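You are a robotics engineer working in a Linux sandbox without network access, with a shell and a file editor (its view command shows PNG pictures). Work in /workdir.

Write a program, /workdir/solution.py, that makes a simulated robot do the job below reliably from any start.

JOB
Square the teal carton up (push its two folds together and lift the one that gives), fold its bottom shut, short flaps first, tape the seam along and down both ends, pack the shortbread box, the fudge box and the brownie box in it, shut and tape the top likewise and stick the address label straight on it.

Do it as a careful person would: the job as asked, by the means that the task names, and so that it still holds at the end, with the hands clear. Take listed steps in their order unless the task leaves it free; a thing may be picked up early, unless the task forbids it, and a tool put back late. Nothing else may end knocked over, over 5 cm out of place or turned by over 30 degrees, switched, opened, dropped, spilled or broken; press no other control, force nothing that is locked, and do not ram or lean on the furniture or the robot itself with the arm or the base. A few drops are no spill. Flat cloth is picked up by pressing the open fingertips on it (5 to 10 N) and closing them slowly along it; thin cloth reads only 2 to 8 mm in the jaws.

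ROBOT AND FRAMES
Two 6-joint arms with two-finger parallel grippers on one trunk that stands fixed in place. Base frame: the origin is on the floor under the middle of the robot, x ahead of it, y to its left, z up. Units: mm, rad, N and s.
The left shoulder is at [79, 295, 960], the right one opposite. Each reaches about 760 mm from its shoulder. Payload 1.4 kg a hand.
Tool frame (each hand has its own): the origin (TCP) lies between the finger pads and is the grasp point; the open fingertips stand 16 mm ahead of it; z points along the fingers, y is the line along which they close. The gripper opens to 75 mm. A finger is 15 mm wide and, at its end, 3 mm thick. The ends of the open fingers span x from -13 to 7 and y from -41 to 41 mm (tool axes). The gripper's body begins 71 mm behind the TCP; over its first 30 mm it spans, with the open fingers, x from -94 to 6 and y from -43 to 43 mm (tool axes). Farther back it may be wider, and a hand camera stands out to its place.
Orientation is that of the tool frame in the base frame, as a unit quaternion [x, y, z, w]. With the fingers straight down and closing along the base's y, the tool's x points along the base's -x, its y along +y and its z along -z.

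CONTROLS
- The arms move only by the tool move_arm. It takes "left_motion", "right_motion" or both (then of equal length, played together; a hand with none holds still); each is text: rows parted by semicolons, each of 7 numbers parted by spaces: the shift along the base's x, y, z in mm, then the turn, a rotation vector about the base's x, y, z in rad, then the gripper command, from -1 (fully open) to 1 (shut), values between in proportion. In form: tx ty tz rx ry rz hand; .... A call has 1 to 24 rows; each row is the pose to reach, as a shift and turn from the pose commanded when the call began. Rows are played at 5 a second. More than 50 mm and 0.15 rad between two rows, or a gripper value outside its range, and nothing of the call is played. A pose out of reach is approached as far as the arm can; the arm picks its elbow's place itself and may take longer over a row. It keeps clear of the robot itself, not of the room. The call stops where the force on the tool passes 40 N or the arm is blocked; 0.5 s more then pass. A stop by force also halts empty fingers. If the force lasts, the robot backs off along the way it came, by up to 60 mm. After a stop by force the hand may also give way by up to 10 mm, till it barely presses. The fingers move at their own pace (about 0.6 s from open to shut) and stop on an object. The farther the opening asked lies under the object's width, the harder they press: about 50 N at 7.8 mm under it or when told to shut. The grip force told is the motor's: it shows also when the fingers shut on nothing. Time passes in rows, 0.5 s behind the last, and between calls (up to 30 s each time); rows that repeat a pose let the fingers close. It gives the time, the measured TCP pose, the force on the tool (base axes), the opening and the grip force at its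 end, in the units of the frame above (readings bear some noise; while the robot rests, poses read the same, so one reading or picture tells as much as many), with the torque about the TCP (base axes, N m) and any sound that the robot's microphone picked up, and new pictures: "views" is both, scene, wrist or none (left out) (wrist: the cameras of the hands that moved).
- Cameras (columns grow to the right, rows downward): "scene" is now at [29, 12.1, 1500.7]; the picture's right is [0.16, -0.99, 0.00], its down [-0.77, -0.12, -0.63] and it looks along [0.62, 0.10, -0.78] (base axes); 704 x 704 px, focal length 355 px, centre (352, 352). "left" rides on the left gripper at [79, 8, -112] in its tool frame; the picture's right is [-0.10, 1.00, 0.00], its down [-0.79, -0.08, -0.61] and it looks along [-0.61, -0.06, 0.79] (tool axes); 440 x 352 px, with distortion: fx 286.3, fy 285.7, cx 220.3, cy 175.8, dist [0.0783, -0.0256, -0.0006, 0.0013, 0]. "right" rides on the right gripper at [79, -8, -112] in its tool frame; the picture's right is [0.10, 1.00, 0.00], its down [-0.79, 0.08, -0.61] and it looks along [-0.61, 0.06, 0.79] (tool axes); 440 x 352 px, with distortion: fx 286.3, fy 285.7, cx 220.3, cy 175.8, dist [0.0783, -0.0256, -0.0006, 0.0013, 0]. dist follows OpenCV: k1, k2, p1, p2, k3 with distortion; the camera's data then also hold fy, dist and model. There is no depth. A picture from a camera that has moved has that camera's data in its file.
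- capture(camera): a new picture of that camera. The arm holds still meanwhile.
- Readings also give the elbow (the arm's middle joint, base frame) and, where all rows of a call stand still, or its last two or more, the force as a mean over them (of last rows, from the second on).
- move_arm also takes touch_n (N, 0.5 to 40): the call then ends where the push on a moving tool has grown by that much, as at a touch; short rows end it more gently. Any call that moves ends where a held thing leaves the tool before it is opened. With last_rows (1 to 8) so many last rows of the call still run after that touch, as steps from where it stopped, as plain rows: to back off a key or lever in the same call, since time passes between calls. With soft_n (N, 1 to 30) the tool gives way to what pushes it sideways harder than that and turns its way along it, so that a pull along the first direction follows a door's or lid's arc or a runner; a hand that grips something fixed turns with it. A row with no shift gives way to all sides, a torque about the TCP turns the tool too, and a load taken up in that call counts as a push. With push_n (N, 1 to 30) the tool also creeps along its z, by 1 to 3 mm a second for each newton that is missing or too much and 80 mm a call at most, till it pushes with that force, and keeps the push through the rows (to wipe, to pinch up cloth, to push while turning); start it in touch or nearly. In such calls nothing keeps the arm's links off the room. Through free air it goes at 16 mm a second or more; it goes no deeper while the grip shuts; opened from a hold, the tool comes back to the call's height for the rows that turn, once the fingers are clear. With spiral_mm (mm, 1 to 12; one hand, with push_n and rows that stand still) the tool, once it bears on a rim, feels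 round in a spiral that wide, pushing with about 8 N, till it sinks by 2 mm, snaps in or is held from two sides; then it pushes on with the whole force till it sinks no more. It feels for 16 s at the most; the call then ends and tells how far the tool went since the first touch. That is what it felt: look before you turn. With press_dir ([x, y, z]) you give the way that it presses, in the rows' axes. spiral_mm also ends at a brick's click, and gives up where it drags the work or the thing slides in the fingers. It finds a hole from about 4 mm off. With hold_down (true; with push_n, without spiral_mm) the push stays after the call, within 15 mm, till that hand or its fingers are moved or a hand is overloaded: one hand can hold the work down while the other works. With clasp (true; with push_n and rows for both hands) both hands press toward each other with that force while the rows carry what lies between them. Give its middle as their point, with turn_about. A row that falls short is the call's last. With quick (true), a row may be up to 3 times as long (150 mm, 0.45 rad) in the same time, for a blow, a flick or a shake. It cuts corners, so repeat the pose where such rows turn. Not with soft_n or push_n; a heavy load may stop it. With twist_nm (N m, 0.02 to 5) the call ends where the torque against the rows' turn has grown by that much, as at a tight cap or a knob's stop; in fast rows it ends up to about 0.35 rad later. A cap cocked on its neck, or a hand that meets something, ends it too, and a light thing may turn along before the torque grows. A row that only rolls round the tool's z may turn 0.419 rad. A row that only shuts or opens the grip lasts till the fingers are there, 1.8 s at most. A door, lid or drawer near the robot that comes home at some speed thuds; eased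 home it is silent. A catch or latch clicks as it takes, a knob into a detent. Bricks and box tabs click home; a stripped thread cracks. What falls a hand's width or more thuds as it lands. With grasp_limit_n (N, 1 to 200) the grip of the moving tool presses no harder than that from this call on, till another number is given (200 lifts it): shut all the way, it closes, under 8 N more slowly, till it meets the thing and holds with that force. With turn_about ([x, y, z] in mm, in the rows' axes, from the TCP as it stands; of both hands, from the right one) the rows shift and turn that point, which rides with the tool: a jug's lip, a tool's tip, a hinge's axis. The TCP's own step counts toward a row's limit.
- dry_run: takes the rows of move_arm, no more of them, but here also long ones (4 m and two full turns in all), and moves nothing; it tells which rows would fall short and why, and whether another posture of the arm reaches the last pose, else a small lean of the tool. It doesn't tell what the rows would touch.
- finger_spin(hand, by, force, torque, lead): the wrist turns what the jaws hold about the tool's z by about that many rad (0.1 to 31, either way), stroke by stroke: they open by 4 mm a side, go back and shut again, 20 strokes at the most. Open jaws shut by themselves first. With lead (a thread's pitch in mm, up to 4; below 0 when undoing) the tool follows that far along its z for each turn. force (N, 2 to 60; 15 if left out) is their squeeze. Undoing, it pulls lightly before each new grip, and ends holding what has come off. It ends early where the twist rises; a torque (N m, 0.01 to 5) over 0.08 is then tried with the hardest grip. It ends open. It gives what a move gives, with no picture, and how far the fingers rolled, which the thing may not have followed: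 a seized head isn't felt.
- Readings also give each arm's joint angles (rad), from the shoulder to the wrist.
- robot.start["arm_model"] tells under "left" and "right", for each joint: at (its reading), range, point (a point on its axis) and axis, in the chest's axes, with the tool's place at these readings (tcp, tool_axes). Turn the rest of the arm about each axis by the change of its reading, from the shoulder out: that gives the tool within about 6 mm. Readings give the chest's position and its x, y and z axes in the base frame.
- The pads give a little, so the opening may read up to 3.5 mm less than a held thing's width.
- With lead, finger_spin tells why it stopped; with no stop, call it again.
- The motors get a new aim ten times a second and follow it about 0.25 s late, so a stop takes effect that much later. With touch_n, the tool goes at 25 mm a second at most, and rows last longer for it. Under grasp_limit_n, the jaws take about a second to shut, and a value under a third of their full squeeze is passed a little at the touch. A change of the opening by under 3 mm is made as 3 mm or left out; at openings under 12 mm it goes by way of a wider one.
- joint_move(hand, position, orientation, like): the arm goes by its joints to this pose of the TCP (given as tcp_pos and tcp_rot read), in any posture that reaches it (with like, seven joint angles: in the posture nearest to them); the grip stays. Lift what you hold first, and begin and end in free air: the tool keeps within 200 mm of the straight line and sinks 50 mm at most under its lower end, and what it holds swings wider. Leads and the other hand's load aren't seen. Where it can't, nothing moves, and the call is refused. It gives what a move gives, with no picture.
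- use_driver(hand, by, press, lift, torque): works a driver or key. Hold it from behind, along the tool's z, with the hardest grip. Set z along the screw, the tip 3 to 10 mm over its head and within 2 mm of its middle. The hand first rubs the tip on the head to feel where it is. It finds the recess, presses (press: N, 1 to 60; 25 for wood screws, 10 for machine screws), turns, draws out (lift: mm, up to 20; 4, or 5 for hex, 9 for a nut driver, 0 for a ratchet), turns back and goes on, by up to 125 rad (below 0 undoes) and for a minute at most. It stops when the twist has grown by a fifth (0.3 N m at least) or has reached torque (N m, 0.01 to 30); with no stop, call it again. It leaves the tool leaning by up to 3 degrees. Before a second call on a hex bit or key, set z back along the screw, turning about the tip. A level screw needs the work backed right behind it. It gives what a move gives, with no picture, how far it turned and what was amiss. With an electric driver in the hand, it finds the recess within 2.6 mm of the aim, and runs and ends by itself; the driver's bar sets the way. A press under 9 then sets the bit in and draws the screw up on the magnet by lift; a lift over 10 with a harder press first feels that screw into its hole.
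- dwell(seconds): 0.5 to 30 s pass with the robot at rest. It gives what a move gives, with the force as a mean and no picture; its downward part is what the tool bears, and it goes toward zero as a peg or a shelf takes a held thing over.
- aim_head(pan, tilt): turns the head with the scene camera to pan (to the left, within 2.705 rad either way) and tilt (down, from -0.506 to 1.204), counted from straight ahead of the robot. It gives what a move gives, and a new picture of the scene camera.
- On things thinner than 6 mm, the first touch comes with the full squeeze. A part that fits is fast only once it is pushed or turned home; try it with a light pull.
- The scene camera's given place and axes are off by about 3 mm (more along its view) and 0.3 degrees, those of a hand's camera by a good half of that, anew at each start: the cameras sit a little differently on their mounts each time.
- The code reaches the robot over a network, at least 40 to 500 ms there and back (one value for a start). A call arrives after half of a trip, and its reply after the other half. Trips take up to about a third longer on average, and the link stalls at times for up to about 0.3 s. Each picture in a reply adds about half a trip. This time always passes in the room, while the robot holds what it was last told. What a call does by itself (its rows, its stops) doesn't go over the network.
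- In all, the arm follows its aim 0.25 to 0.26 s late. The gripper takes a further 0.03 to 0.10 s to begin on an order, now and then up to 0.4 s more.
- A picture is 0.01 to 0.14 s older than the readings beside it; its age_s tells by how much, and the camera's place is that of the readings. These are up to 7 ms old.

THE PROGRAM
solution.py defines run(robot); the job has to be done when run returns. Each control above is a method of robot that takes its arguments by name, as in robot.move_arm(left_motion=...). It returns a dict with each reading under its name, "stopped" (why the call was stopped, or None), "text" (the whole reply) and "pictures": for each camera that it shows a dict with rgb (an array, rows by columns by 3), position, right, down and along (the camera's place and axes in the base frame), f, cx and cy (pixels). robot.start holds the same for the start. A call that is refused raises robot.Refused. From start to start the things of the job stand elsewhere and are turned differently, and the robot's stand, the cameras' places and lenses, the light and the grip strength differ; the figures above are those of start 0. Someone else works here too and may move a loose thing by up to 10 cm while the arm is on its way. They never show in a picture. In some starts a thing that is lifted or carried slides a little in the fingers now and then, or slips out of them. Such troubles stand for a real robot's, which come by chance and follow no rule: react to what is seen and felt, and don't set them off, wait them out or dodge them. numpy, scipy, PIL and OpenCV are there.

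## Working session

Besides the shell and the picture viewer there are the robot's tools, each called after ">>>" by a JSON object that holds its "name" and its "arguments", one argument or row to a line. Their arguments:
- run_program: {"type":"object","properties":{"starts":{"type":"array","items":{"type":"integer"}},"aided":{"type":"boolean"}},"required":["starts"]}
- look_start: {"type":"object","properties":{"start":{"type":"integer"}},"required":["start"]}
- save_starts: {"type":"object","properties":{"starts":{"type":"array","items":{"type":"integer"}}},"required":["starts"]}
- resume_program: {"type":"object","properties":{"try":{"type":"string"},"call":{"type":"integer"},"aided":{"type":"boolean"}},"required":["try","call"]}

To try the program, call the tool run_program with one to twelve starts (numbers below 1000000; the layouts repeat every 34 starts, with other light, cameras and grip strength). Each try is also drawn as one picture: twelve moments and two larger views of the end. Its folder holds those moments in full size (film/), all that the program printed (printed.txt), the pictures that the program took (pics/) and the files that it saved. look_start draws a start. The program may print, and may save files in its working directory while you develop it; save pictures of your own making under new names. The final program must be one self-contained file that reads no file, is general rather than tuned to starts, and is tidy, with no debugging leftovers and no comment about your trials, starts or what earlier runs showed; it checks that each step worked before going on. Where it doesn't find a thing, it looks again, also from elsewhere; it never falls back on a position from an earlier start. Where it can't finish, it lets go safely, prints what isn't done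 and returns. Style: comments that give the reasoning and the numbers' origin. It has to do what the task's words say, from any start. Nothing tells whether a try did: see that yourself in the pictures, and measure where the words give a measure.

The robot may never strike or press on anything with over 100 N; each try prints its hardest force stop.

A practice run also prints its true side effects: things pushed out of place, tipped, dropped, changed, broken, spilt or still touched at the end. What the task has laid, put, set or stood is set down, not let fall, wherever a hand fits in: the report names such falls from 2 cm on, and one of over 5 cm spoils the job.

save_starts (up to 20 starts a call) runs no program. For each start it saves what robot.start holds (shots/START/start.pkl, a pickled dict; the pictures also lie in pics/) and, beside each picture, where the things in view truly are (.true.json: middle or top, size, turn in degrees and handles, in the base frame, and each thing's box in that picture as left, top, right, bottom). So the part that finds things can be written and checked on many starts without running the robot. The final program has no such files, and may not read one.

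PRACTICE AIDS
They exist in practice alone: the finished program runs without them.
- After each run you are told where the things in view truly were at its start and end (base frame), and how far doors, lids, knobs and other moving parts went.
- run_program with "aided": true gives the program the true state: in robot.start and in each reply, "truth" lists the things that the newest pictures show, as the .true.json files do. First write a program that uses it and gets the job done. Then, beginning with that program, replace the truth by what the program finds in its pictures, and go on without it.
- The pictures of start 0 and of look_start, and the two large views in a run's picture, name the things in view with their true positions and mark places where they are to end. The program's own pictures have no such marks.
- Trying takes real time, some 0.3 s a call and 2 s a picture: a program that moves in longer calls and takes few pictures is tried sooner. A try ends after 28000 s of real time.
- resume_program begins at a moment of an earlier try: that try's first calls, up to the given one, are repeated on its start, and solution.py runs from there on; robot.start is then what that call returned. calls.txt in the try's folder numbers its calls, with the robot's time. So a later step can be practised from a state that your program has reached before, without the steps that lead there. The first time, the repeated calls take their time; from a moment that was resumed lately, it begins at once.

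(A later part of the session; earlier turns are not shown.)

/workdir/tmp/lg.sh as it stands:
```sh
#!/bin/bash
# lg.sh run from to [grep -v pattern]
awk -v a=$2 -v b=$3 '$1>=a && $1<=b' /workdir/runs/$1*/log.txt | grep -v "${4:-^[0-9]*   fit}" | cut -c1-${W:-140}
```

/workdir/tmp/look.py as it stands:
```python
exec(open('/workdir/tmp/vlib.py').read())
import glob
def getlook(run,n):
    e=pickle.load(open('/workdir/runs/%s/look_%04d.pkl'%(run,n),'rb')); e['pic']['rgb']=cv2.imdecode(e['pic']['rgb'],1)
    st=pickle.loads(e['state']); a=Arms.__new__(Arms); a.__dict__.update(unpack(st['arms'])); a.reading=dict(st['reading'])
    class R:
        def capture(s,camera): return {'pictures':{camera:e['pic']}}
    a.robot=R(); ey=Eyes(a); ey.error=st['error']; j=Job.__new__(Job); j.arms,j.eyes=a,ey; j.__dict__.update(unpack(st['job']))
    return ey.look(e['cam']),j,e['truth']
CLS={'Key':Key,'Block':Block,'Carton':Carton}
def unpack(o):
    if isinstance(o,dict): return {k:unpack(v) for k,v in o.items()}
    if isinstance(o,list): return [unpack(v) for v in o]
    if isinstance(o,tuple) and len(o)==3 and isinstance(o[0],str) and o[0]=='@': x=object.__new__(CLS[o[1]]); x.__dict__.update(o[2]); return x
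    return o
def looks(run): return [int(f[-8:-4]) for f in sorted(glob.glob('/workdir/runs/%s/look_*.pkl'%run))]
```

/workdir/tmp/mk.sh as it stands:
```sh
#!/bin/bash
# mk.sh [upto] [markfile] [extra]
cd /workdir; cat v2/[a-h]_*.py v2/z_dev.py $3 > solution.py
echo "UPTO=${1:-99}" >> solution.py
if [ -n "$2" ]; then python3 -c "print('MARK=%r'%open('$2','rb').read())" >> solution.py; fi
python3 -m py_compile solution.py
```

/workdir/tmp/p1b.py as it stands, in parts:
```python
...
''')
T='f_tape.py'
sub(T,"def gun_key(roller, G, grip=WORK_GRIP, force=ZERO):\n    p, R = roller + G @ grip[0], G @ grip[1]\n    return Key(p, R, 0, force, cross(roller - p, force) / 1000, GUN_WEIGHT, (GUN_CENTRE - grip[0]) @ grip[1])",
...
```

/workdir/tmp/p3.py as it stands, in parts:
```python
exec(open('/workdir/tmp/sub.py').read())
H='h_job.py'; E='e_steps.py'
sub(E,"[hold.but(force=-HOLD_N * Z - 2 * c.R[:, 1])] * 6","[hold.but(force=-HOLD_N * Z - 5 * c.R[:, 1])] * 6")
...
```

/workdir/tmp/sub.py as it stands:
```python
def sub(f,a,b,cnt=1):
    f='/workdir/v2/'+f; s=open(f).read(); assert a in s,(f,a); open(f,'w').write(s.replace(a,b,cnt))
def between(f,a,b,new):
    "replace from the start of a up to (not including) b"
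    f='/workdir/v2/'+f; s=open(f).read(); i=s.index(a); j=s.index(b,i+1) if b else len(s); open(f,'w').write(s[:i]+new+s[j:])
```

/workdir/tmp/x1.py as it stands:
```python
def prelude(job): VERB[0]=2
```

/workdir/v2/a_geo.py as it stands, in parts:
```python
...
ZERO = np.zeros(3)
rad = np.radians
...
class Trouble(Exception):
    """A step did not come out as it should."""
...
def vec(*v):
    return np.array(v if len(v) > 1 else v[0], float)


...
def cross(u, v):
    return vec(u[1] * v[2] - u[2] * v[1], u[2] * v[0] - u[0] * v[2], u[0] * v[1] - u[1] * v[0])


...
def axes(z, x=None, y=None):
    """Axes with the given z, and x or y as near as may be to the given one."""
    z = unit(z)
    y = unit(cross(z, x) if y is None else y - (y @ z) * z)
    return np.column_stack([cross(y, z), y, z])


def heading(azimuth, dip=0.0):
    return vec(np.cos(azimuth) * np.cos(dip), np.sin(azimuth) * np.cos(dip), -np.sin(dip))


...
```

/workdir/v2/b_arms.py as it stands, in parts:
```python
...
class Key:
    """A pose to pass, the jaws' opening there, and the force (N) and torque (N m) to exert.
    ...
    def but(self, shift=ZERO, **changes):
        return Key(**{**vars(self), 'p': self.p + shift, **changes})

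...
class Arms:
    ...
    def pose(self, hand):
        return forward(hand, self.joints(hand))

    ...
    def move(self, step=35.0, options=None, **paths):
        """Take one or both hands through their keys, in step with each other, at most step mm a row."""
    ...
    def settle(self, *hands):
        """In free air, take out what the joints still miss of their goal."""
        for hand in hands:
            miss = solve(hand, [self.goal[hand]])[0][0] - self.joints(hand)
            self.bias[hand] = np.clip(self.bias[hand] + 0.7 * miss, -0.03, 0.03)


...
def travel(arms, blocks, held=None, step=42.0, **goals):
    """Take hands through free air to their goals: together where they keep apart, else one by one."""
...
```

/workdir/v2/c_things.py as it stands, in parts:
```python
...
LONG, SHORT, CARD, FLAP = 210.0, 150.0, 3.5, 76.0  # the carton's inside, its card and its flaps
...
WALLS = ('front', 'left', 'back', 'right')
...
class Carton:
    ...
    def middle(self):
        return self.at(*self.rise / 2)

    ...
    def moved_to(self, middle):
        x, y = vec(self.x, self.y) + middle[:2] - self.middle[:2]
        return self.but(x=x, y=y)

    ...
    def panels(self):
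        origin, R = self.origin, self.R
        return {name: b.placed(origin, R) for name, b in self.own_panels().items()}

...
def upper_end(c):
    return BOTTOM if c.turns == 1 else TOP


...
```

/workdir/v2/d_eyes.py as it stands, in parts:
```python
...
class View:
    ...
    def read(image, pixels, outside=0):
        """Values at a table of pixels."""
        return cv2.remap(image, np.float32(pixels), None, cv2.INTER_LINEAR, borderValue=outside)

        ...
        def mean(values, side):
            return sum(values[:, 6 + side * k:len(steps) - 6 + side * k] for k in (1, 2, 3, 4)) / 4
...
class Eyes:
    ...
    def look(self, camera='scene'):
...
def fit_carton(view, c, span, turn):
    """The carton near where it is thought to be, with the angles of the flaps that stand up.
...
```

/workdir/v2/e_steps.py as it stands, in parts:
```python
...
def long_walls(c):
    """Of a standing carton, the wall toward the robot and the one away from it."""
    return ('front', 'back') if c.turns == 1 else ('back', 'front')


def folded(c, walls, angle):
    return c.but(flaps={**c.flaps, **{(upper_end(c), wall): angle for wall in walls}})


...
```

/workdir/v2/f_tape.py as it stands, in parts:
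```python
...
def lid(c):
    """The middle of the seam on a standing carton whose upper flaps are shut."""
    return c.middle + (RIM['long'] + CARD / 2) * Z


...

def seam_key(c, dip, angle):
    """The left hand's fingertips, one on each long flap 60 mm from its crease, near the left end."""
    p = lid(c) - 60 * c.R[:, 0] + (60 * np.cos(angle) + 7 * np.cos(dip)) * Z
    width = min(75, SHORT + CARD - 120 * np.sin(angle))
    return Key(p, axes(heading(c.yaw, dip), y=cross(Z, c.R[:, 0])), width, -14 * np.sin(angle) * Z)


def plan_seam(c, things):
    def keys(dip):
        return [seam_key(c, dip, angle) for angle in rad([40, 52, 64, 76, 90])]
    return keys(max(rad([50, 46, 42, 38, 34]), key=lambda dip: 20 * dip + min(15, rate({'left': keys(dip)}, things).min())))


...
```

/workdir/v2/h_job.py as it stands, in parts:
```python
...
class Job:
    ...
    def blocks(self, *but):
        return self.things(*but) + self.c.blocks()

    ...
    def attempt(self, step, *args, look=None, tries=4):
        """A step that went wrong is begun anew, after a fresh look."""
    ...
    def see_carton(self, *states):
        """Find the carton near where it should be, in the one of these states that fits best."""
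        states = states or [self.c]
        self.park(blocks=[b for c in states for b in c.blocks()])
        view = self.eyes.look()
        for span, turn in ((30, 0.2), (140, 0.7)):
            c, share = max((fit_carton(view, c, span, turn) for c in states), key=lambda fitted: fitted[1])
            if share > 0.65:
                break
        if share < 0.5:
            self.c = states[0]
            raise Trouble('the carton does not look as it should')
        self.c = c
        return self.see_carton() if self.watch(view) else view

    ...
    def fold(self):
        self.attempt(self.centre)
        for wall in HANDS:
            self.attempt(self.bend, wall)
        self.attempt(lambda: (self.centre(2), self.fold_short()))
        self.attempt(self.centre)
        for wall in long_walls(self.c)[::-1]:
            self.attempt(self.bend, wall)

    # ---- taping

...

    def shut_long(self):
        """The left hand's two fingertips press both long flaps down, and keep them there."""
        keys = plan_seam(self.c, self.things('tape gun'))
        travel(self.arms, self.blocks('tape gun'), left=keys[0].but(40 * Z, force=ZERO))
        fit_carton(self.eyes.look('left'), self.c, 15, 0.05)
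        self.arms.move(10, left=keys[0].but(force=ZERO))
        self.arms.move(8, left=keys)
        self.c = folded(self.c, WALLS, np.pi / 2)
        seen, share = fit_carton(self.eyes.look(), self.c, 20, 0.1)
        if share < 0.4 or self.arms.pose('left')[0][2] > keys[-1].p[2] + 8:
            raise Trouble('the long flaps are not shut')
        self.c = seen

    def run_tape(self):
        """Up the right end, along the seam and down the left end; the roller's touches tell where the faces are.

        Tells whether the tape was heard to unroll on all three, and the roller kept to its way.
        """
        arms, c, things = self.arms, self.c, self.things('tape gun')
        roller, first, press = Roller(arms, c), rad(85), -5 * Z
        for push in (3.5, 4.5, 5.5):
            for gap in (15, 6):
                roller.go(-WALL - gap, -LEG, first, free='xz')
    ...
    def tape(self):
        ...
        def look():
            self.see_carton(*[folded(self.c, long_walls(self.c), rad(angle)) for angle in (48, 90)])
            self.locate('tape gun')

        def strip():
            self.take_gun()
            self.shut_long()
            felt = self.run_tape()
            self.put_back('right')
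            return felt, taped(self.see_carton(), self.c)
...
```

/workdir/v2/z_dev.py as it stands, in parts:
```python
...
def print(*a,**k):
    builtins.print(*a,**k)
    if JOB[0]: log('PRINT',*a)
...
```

View /workdir/tmp/s.png

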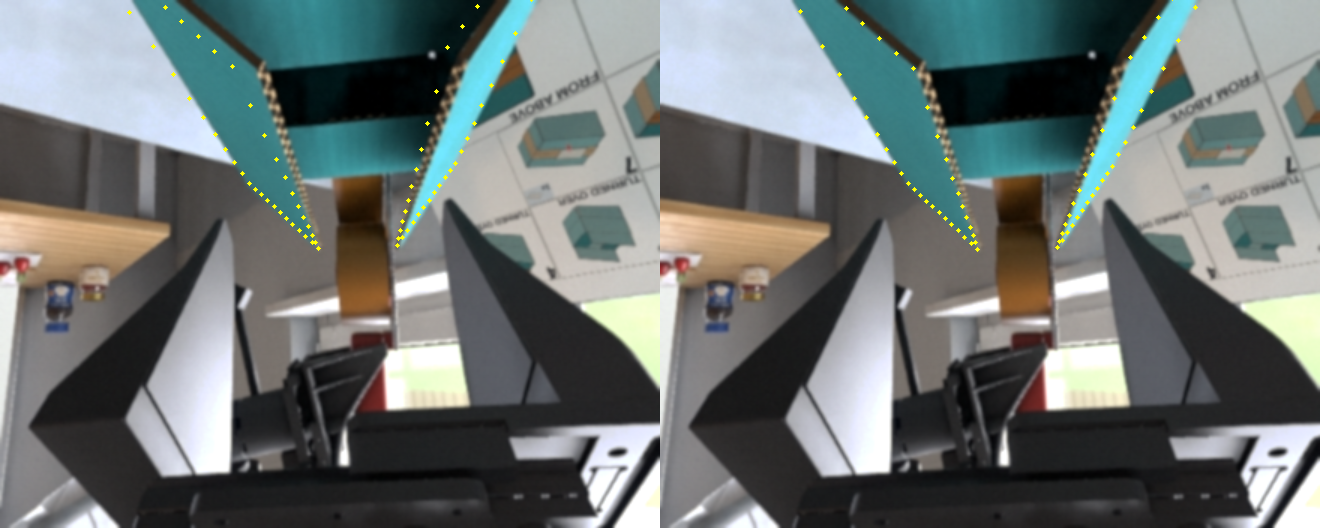

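```bash
cd /workdir; cat > tmp/p4.py <<'E'
exec(open('/workdir/tmp/sub.py').read())
H='h_job.py'; T='f_tape.py'
between(H,"    def shut_long(self):","    def run_tape(self):",'''    def shut_long(self):
        """The left hand's two fingertips straddle both long flaps, press them down and keep them there."""
        arms, things = self.arms, self.things('tape gun')
        travel(arms, self.blocks('tape gun'), left=plan_seam(self.c, things)[0].but(40 * Z, force=ZERO))
        arms.settle('left')
        seen, share = fit_carton(self.eyes.look('left'), self.c, 15, 0.05)
        if share > 0.6:
            self.c = seen
        if np.ptp(long_edges(self.c)) > 66:
            raise Trouble('the long flaps stand too far apart')
        keys = plan_seam(self.c, things)
        arms.move(10, left=keys[0].but(28 * Z, force=ZERO))
        arms.settle('left')
        arms.move(10, left=keys[0].but(force=ZERO))
        arms.move(8, left=keys)
        shut = folded(self.c, WALLS, np.pi / 2)
        seen, share = likeliest(self.eyes.look(), [shut] + [folded(shut, [wall], rad(40)) for wall in long_walls(shut)], 25, 0.1)
        if share < 0.55 or seen.flaps != shut.flaps or abs(arms.pose('left')[0][2] - keys[-1].p[2] + 5) > 12:
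            raise Trouble('the long flaps are not shut')
        self.c = seen

''')
sub(H,"c, share = max((fit_carton(view, c, span, turn) for c in states), key=lambda fitted: fitted[1])","c, share = likeliest(view, states, span, turn)")
open('/workdir/v2/d_eyes.py','a').write('''

def likeliest(view, states, span, turn):
    """Of several states of the carton, the one that fits best; in a near tie, the first."""
    fits = [fit_carton(view, c, span, turn) for c in states]
    return max(fits, key=lambda fitted: fitted[1] + 0.03 * (fitted is fits[0]))
''')
sub(H,"self.see_carton(*[folded(self.c, long_walls(self.c), rad(angle)) for angle in (48, 90)])","self.see_carton(self.c, *[folded(self.c, long_walls(self.c), rad(angle)) for angle in (35, 90)])")
sub(H,"""        def strip():
""","""        def strip():
            self.bend_long()
""")
sub(H,"""        self.attempt(self.centre)
        for wall in long_walls(self.c)[::-1]:
            self.attempt(self.bend, wall)
""","""        self.attempt(self.centre)
        self.bend_long()

    def bend_long(self):
        \"\"\"The long flaps have to lean in so far that the open jaws can straddle both.\"\"\"
        for wall in long_walls(self.c)[::-1]:
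            if self.c.flaps[upper_end(self.c), wall] < rad(36):
                self.attempt(self.bend, wall)
""")
between(T,"def seam_key(","def plan_seam(",'''def long_edges(c):
    """Where the free edges of the near and the far long flap stand, across the seam."""
    return vec([side * ((SHORT + CARD) / 2 - FLAP * np.sin(c.flaps[upper_end(c), wall])) for side, wall in zip((-1, 1), long_walls(c))])


def seam_key(c, dip, angle):
    """The left hand's fingertips, one on each long flap 60 mm from its crease, near the left end; at first they are centred on the gap."""
    aside = np.interp(angle, rad([40, 64]), (long_edges(c).mean(), 0))
    p = lid(c) - 60 * c.R[:, 0] + aside * cross(Z, c.R[:, 0]) + (60 * np.cos(angle) + 7 * np.cos(dip)) * Z
    width = min(75, SHORT + CARD - 120 * np.sin(angle))
    return Key(p, axes(heading(c.yaw, dip), y=cross(Z, c.R[:, 0])), width, -14 * np.sin(angle) * Z)


''')
E
python3 tmp/p4.py; python3 - <<'E'
exec(open('/workdir/tmp/look.py').read())
for run,n in (('088_start24',253),('084_start11',241),('084_start11',512),('084_start13',312),('084_start24',291),('084_start8',294),('084_start8',506)):
    v,job,T=getlook(run,n); shut=folded(job.c,WALLS,np.pi/2).but(shear=np.pi/2).moved_to(job.c.middle)
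    print(run,n,['%.2f'%fit_carton(v,c,25,0.1)[1] for c in [shut]+[folded(shut,[w],rad(40)) for w in long_walls(shut)]], [np.round(job.c.panels()[upper_end(job.c),w].middle[:2]) for w in long_walls(shut)])
E
W=125 tmp/lg.sh 086_start5 141 175 "XXX" | grep -i "carton\|hold\|PRINT" | cut -c1-125 | head; W=125 tmp/lg.sh 086_start26 99 132 "hold" | cut -c1-125 | head -20;  W=125 tmp/lg.sh 086_start13 254 297 "hold" | cut -c1-125
```

```text
088_start24 253 ['0.44', '0.42', '0.45'] [array([ 437., -152.]), array([ 495., -100.])]
084_start11 241 ['0.93', '0.73', '0.85'] [array([ 440., -106.]), array([505., -63.])]
084_start11 512 ['0.92', '0.74', '0.84'] [array([ 449., -134.]), array([504., -78.])]
084_start13 312 ['0.97', '0.83', '0.89'] [array([ 425., -151.]), array([ 495., -116.])]
084_start24 291 ['0.93', '0.79', '0.90'] [array([ 433., -139.]), array([499., -97.])]
084_start8 294 ['0.93', '0.79', '0.87'] [array([ 457., -141.]), array([522., -97.])]
084_start8 506 ['0.87', '0.64', '0.78'] [array([ 462., -160.]), array([509., -98.])]
141   carton 30 0.99 478,-213 y-82 t0 s2 f0,0,0,0 true 488,-207 y-82 t0 s2 f0,0,0,0
141 ===== 2 square the carton up 399.1
144   carton 12 0.97 476,-212 y-82 t0 s2 f0,0,0,0 true 488,-208 y-82 t0 s2 f0,0,0,0
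154   hold flap 0.0
154 PRINT trying again: the flap is not in the jaws
159   carton 90 0.79 495,-212 y-77 t0 s2 f0,0,-34,0 true 506,-206 y-77 t0 s2 f0,0,-34,0
159   carton 90 0.32 443,-184 y-79 t0 s26 f0,0,-34,0 true 501,-199 y-79 t0 s26 f0,0,-34,0
159   carton 90 0.32 497,-195 y-78 t0 s44 f0,0,-34,0 true 500,-186 y-78 t0 s44 f0,0,-34,0
159   carton 90 0.38 492,-167 y-78 t0 s71 f0,0,-34,0 true 494,-157 y-78 t0 s71 f0,0,-34,0
159   carton 90 0.14 514,-198 y-94 t0 s88 f0,0,-34,0 true 489,-136 y-94 t0 s88 f0,0,-34,0
99   carton 30 1.00 383,-82 y-103 t0 s2 f0,0,0,0 true 385,-83 y-103 t0 s2 f0,0,0,0
99 ===== 1 make room 270.8
99 RELAY brownie box
99    plan_relay (53, 'left', -1, [0.17, -0.8, 0.38, 0.08], '278,-327,758')
102   fit left 20 604,-61,-80 0.72 0.70
102 again left brownie box 604,-61,-80 true 602,-61,758,-80,0
109 again left brownie box 275,-326,-81 true 273,-325,758,-81,0
112   carton 30 1.00 383,-82 y-103 t0 s2 f0,0,0,0 true 383,-82 y-103 t0 s2 f0,0,0,0
112 SLIDE_FLAT
114   carton 12 1.00 383,-82 y-103 t0 s2 f0,0,0,0 true 384,-83 y-103 t0 s2 f0,0,0,0
119   carton 30 0.99 457,-79 y-95 t0 s2 f0,0,0,0 true 457,-79 y-95 t0 s2 f0,0,0,0
119 RELAY shortbread box
119    plan_relay (54, 'right', 1, [-6.21, -0.54, 0.0, 0.0], '298,213,759')
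122   fit right 20 308,167,-85 0.26 0.50
122 PRINT trying again: the shortbread box has moved
122 LET_GO
129   fit left 30 306,198,-85 1.00 1.00
129 locate shortbread box 306,198,-85 true 308,197,759,95,0
132   carton 30 0.99 457,-79 y-95 t0 s2 f0,0,0,0 true 458,-80 y-95 t0 s2 f0,0,0,0
132 ===== 2 square the carton up 369.1
254   carton 30 0.68 489,-146 y-45 t1 s90 f-16,90,3,90 true 495,-149 y-46 t1 s90 f-16,90,3,90
254 CENTRE
256   carton 12 0.73 490,-148 y-46 t1 s90 f-16,90,3,90 true 493,-148 y-45 t1 s87 f-25,97,-1,73
261   carton 30 0.85 464,-135 y-51 t1 s90 f-16,90,4,90 true 469,-139 y-51 t1 s90 f-16,90,4,90
261 BEND back
261    plan_bend ('left', '33,62,165,22,55,68')
263   carton 12 0.85 465,-135 y-51 t1 s90 f-16,90,4,90 true 467,-137 y-50 t1 s87 f-19,89,-1,73
269 PRINT trying again: a flap could not be bent
269 LET_GO
272   carton 30 0.85 470,-138 y-49 t1 s90 f-16,90,25,90 true 472,-137 y-50 t1 s90 f-16,90,25,90
272 BEND back
272    plan_bend ('left', '35,63,165,22,57,68')
274   carton 12 0.86 470,-137 y-50 t1 s90 f-16,90,25,90 true 473,-139 y-50 t1 s92 f-19,88,22,77
284   carton 30 0.88 470,-136 y-49 t1 s90 f-16,90,44,90 true 473,-135 y-49 t1 s90 f-16,90,44,90
284 BEND front
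284    plan_bend ('left', '38,52,165,21,57,68')
287   carton 12 0.78 470,-137 y-49 t1 s90 f-16,90,45,90 true 474,-137 y-50 t1 s92 f-19,89,43,84
297   carton 30 0.89 471,-139 y-50 t1 s90 f42,90,41,90 true 475,-139 y-50 t1 s90 f42,90,41,90
297 ===== 4 tape the bottom 765.0
297 TAKE_GUN
297 PIVOT_GUN
297    plan_pivot 47,32,83,125,40
```

```bash
cd /workdir; python3 - <<'E'
exec(open('/workdir/tmp/sub.py').read())
sub('h_job.py',"if share < 0.55 or seen.flaps","if share < 0.65 or seen.flaps")
E
tmp/mk.sh 3 runs/086_start1/mark_2.pkl tmp/x1.py
```

```text
(no output)
```

>>> {"name": "resume_program", "arguments": {
  "try": "086_start1",
  "call": 116,
  "aided": true
}}

```text
start 1: the program ran to its end; ended at 617 s after 170 calls; force stops 0; side effects: none; picture: runs/089_start1/film.png
truly, at the start (base frame, mm): teal carton middle [386.0, -149.0, 742.0], turned -85.0 degrees; shortbread box middle [458.0, 19.0, 759.0], turned 18.0 degrees; teal carton inside top [341.0, -153.0, 818.0], turned -85.0 degrees; fudge box middle [426.0, 113.0, 756.0], turned -13.0 degrees; brownie box middle [663.0, -52.0, 758.0], turned 94.0 degrees; address label middle [589.0, 118.0, 815.0], turned -94.0 degrees; teal carton back wall middle [398.0, -298.0, 751.0], turned to 178.0 degrees (shut 90.0, open 0.0); teal carton back bottom flap middle [310.0, -306.0, 751.0], turned to 0.0 degrees (shut 90.0, open 0.0); teal carton front bottom flap middle [297.0, -156.0, 742.0], turned to 0.0 degrees (shut 90.0, open 0.0); teal carton left wall middle [383.0, -119.0, 748.0], turned to 2.0 degrees (shut 90.0, open 0.0); teal carton left bottom flap middle [299.0, -126.0, 748.0], turned to 0.0 degrees (shut 90.0, open 0.0); teal carton back top flap middle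 [487.0, -291.0, 751.0], turned to 0.0 degrees (shut 90.0, open 0.0); teal carton front top flap middle [474.0, -141.0, 742.0], turned to 0.0 degrees (shut 90.0, open 0.0); teal carton left top flap middle [468.0, -112.0, 748.0], turned to 0.0 degrees (shut 90.0, open 0.0); peppermint stick middle [401.0, 308.0, 772.0], turned 0.0 degrees; swirl lollipop middle [448.0, 308.0, 779.0], turned -90.0 degrees
truly, at the end (base frame, mm): red tape gun middle [472.0, -514.0, 769.0], turned 6.0 degrees; gingerbread fence middle [425.0, 808.0, 767.0], turned 0.0 degrees
truly, parts that move: teal carton back wall turns from 90 (shut) to 0 (open) degrees: 178 at the start, 45 to 178 on the way, 90.3 at the end; teal carton back bottom flap turns from 90 (shut) to 0 (open) degrees: 0 at the start, -59.3 to 0.6 on the way, -29.4 at the end; teal carton front bottom flap turns from 90 (shut) to 0 (open) degrees: 0 at the start, 0 to 0 on the way, 0 at the end; teal carton left wall turns from 90 (shut) to 0 (open) degrees: 2 at the start, 2 to 135 on the way, 89.7 at the end; teal carton left bottom flap turns from 90 (shut) to 0 (open) degrees: 0 at the start, 0 to 0 on the way, 0 at the end; teal carton back top flap turns from 90 (shut) to 0 (open) degrees: 0 at the start, -0.1 to 0 on the way, -0.1 at the end; teal carton front top flap turns from 90 (shut) to 0 (open) degrees: 0 at the start, 0 to 2.4 on the way, 1.4 at the end; teal carton left top flap turns from 90 (shut) to 0 (open) degrees: 0 at the start, -0.3 to 0 on the way, -0.3 at the end
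trying again: stopped in row 2 (left hand): the arm was blocked (hand on something outside); the commanded pose is now the measured one
trying again: stopped in row 2 (right hand): the arm was blocked (hand on something outside); the commanded pose is now the measured one
trying again: the flap is not in the jaws
3:285
```

```bash
cd /workdir; W=170 tmp/lg.sh 089_start1 127 167 "left goal" | sed 's/        true//; s/      right//' | cut -c1-130; tmp/mk.sh 99 runs/086_start24/mark_4.pkl
```

```text
127  goal 363,-223,755 miss -7,-1,0 -1,1,0 F 0,0,0 w 36.0
128  etc:820,-231,873/-89 backb:393,-294,751/0 backt:569,-265,751/0 fronb:369,-146,742/0 front:544,-117,742/0
129  goal 356,-224,758 miss 1,0,1 0,0,0 F 2,0,1 w 36.2
130  etc:820,-231,873/-89 backb:393,-294,752/-1 backt:569,-265,751/0 fronb:369,-146,742/0 front:544,-117,742/0
131  goal 360,-224,756 miss -1,-2,2 0,-1,0 F 3,1,3 w 36.5
132  etc:820,-231,873/-89 backb:393,-294,752/-1 backt:569,-265,751/0 fronb:369,-146,742/0 front:545,-118,742/0
133  goal 360,-224,756 miss 1,-2,2 0,-1,0 F 5,1,4 w 36.5
134  etc:820,-231,873/-89 backb:394,-294,752/-1 backt:569,-265,751/0 fronb:369,-146,742/0 front:545,-118,742/0
135  goal 361,-223,758 miss 2,-3,5 0,-1,0 F 6,1,5 w 36.8
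136  etc:820,-231,873/-89 backb:395,-295,754/-4 backt:570,-265,751/0 fronb:370,-147,742/0 front:545,-117,742/0
137  goal 362,-223,763 miss 5,-4,8 -1,-2,-1 F 7,1,6 w 36.8
138  etc:820,-231,873/-89 backb:401,-296,758/-10 backt:575,-263,751/0 fronb:372,-149,742/0 front:547,-116,742/0
139    ! stopped in row 2 (left hand): the arm was blocked (hand on something outside); the commanded pose is now the measured one
139 PRINT trying again: stopped in row 2 (left hand): the arm was blocked (hand on something outside); the commanded pose is now t
139 LET_GO
141  backb:418,-298,754/-4 backt:589,-249,751/0 fronb:377,-154,742/0 front:548,-105,742/0
142  goal 345,-234,832 miss 7,5,7 1,-2,1 F 0,0,0 w 60.9
143  backb:418,-298,754/-4 backt:589,-249,751/0 fronb:377,-154,742/0 front:548,-105,742/0
145  goal 187,-583,1025 miss 9,4,8 -1,2,-1 F 0,0,0 w 0.0
146 
147   carton 90 0.84 481,-203 y-74 t0 s2 f0,0,-34,0 true 481,-203 y-74 t0 s2 f0,0,-34,0
147   carton 90 0.87 481,-202 y-74 t0 s2 f0,0,-33,0 true 481,-202 y-74 t0 s2 f0,0,-33,0
147   carton 90 0.33 480,-184 y-74 t0 s45 f0,0,-34,0 true 480,-184 y-74 t0 s45 f0,0,-34,0
147   carton 90 0.39 473,-158 y-74 t0 s70 f0,0,-33,0 true 473,-158 y-74 t0 s70 f0,0,-33,0
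147   carton 90 0.39 473,-157 y-74 t0 s72 f0,0,-33,0 true 473,-157 y-74 t0 s72 f0,0,-33,0
147   carton 90 1.00 481,-203 y-74 t0 s2 f0,0,0,0 true 481,-203 y-74 t0 s2 f0,0,0,0
147   carton 90 0.32 421,-145 y-74 t1 s91 f-2,0,-1,10 true 421,-145 y-74 t1 s91 f-2,0,-1,10
149  goal 403,-291,1028 miss 9,4,11 1,-3,0 F 0,0,0 w 0.0
150  backb:418,-298,754/-4 backt:589,-249,751/0 fronb:377,-154,742/0 front:548,-105,742/0
153  goal 187,-583,1025 miss 4,6,2 0,3,-1 F 0,0,0 w 0.0
154 
155   carton 30 1.00 481,-202 y-74 t0 s2 f0,0,0,0 true 481,-202 y-74 t0 s2 f0,0,0,0
155 tumbled 481,-202 y-74 t0 s2 f0,0,0,0
155 SWING
155 PRY_FLAP
155    plan_pry 32,34,15,21,30,59,26,46,18,17,25
157  goal 384,-230,820 miss 1,-3,-1 -1,0,0 F 0,0,0 w 36.0
158  backb:418,-298,754/-4 backt:589,-249,751/0 fronb:377,-154,742/0 front:548,-105,742/0
159   carton 12 1.00 480,-203 y-74 t0 s2 f0,0,0,0 true 483,-201 y-74 t0 s2 f0,0,-5,0
160  goal 384,-230,776 miss 1,-1,2 -1,-1,0 F 0,0,0 w 36.0
161  backb:418,-298,754/-4 backt:589,-249,751/0 fronb:377,-154,742/0 front:548,-105,742/0
162  goal 384,-230,761 miss 0,-2,4 -1,-1,0 F 0,0,-2 w 36.0
163  backb:419,-299,751/0 backt:590,-250,751/0 fronb:378,-155,742/0 front:549,-106,742/0
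164  goal 361,-237,756 miss -1,-1,2 0,0,0 F 0,0,0 w 36.0
165  backb:419,-299,753/-3 backt:590,-250,751/0 fronb:378,-155,742/0 front:549,-106,742/0
166  goal 381,-231,753 miss -3,-1,2 0,0,0 F 0,0,0 w 36.0
167  backb:419,-299,753/-3 backt:590,-251,751/0 fronb:378,-155,742/0 front:549,-106,742/0
```

```bash
cd /workdir; ls; wc -l v2/*.py; cat tmp/mk.sh; ls runs | tail -20
```

```text
__pycache__
pics
runs
shots
solution.py
src
start0
tmp
v2
v2_old
   196 v2/a_geo.py
   340 v2/b_arms.py
    37 v2/c1.py
   132 v2/c_things.py
   417 v2/d_eyes.py
   339 v2/e_steps.py
   218 v2/f_tape.py
   125 v2/g_pack.py
   774 v2/h_job.py
    15 v2/i_run.py
     5 v2/r1.py
    17 v2/r2.py
     6 v2/r3.py
    11 v2/r4.py
    20 v2/r5.py
    12 v2/r6.py
    12 v2/r7.py
    20 v2/r8.py
    15 v2/r9.py
    83 v2/x_dev.py
   130 v2/y1.py
    90 v2/y2.py
   111 v2/z_dev.py
  3125 total
#!/bin/bash
# mk.sh [upto] [markfile] [extra]
cd /workdir; cat v2/[a-h]_*.py v2/z_dev.py $3 > solution.py
echo "UPTO=${1:-99}" >> solution.py
if [ -n "$2" ]; then python3 -c "print('MARK=%r'%open('$2','rb').read())" >> solution.py; fi
python3 -m py_compile solution.py
081_start24
081_start8
082_start11
083_start11
084_start11
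084_start13
084_start24
084_start8
085_start24
086_start0
086_start1
086_start13
086_start20
086_start24
086_start26
086_start3
086_start5
087_start1
088_start24
089_start1
```

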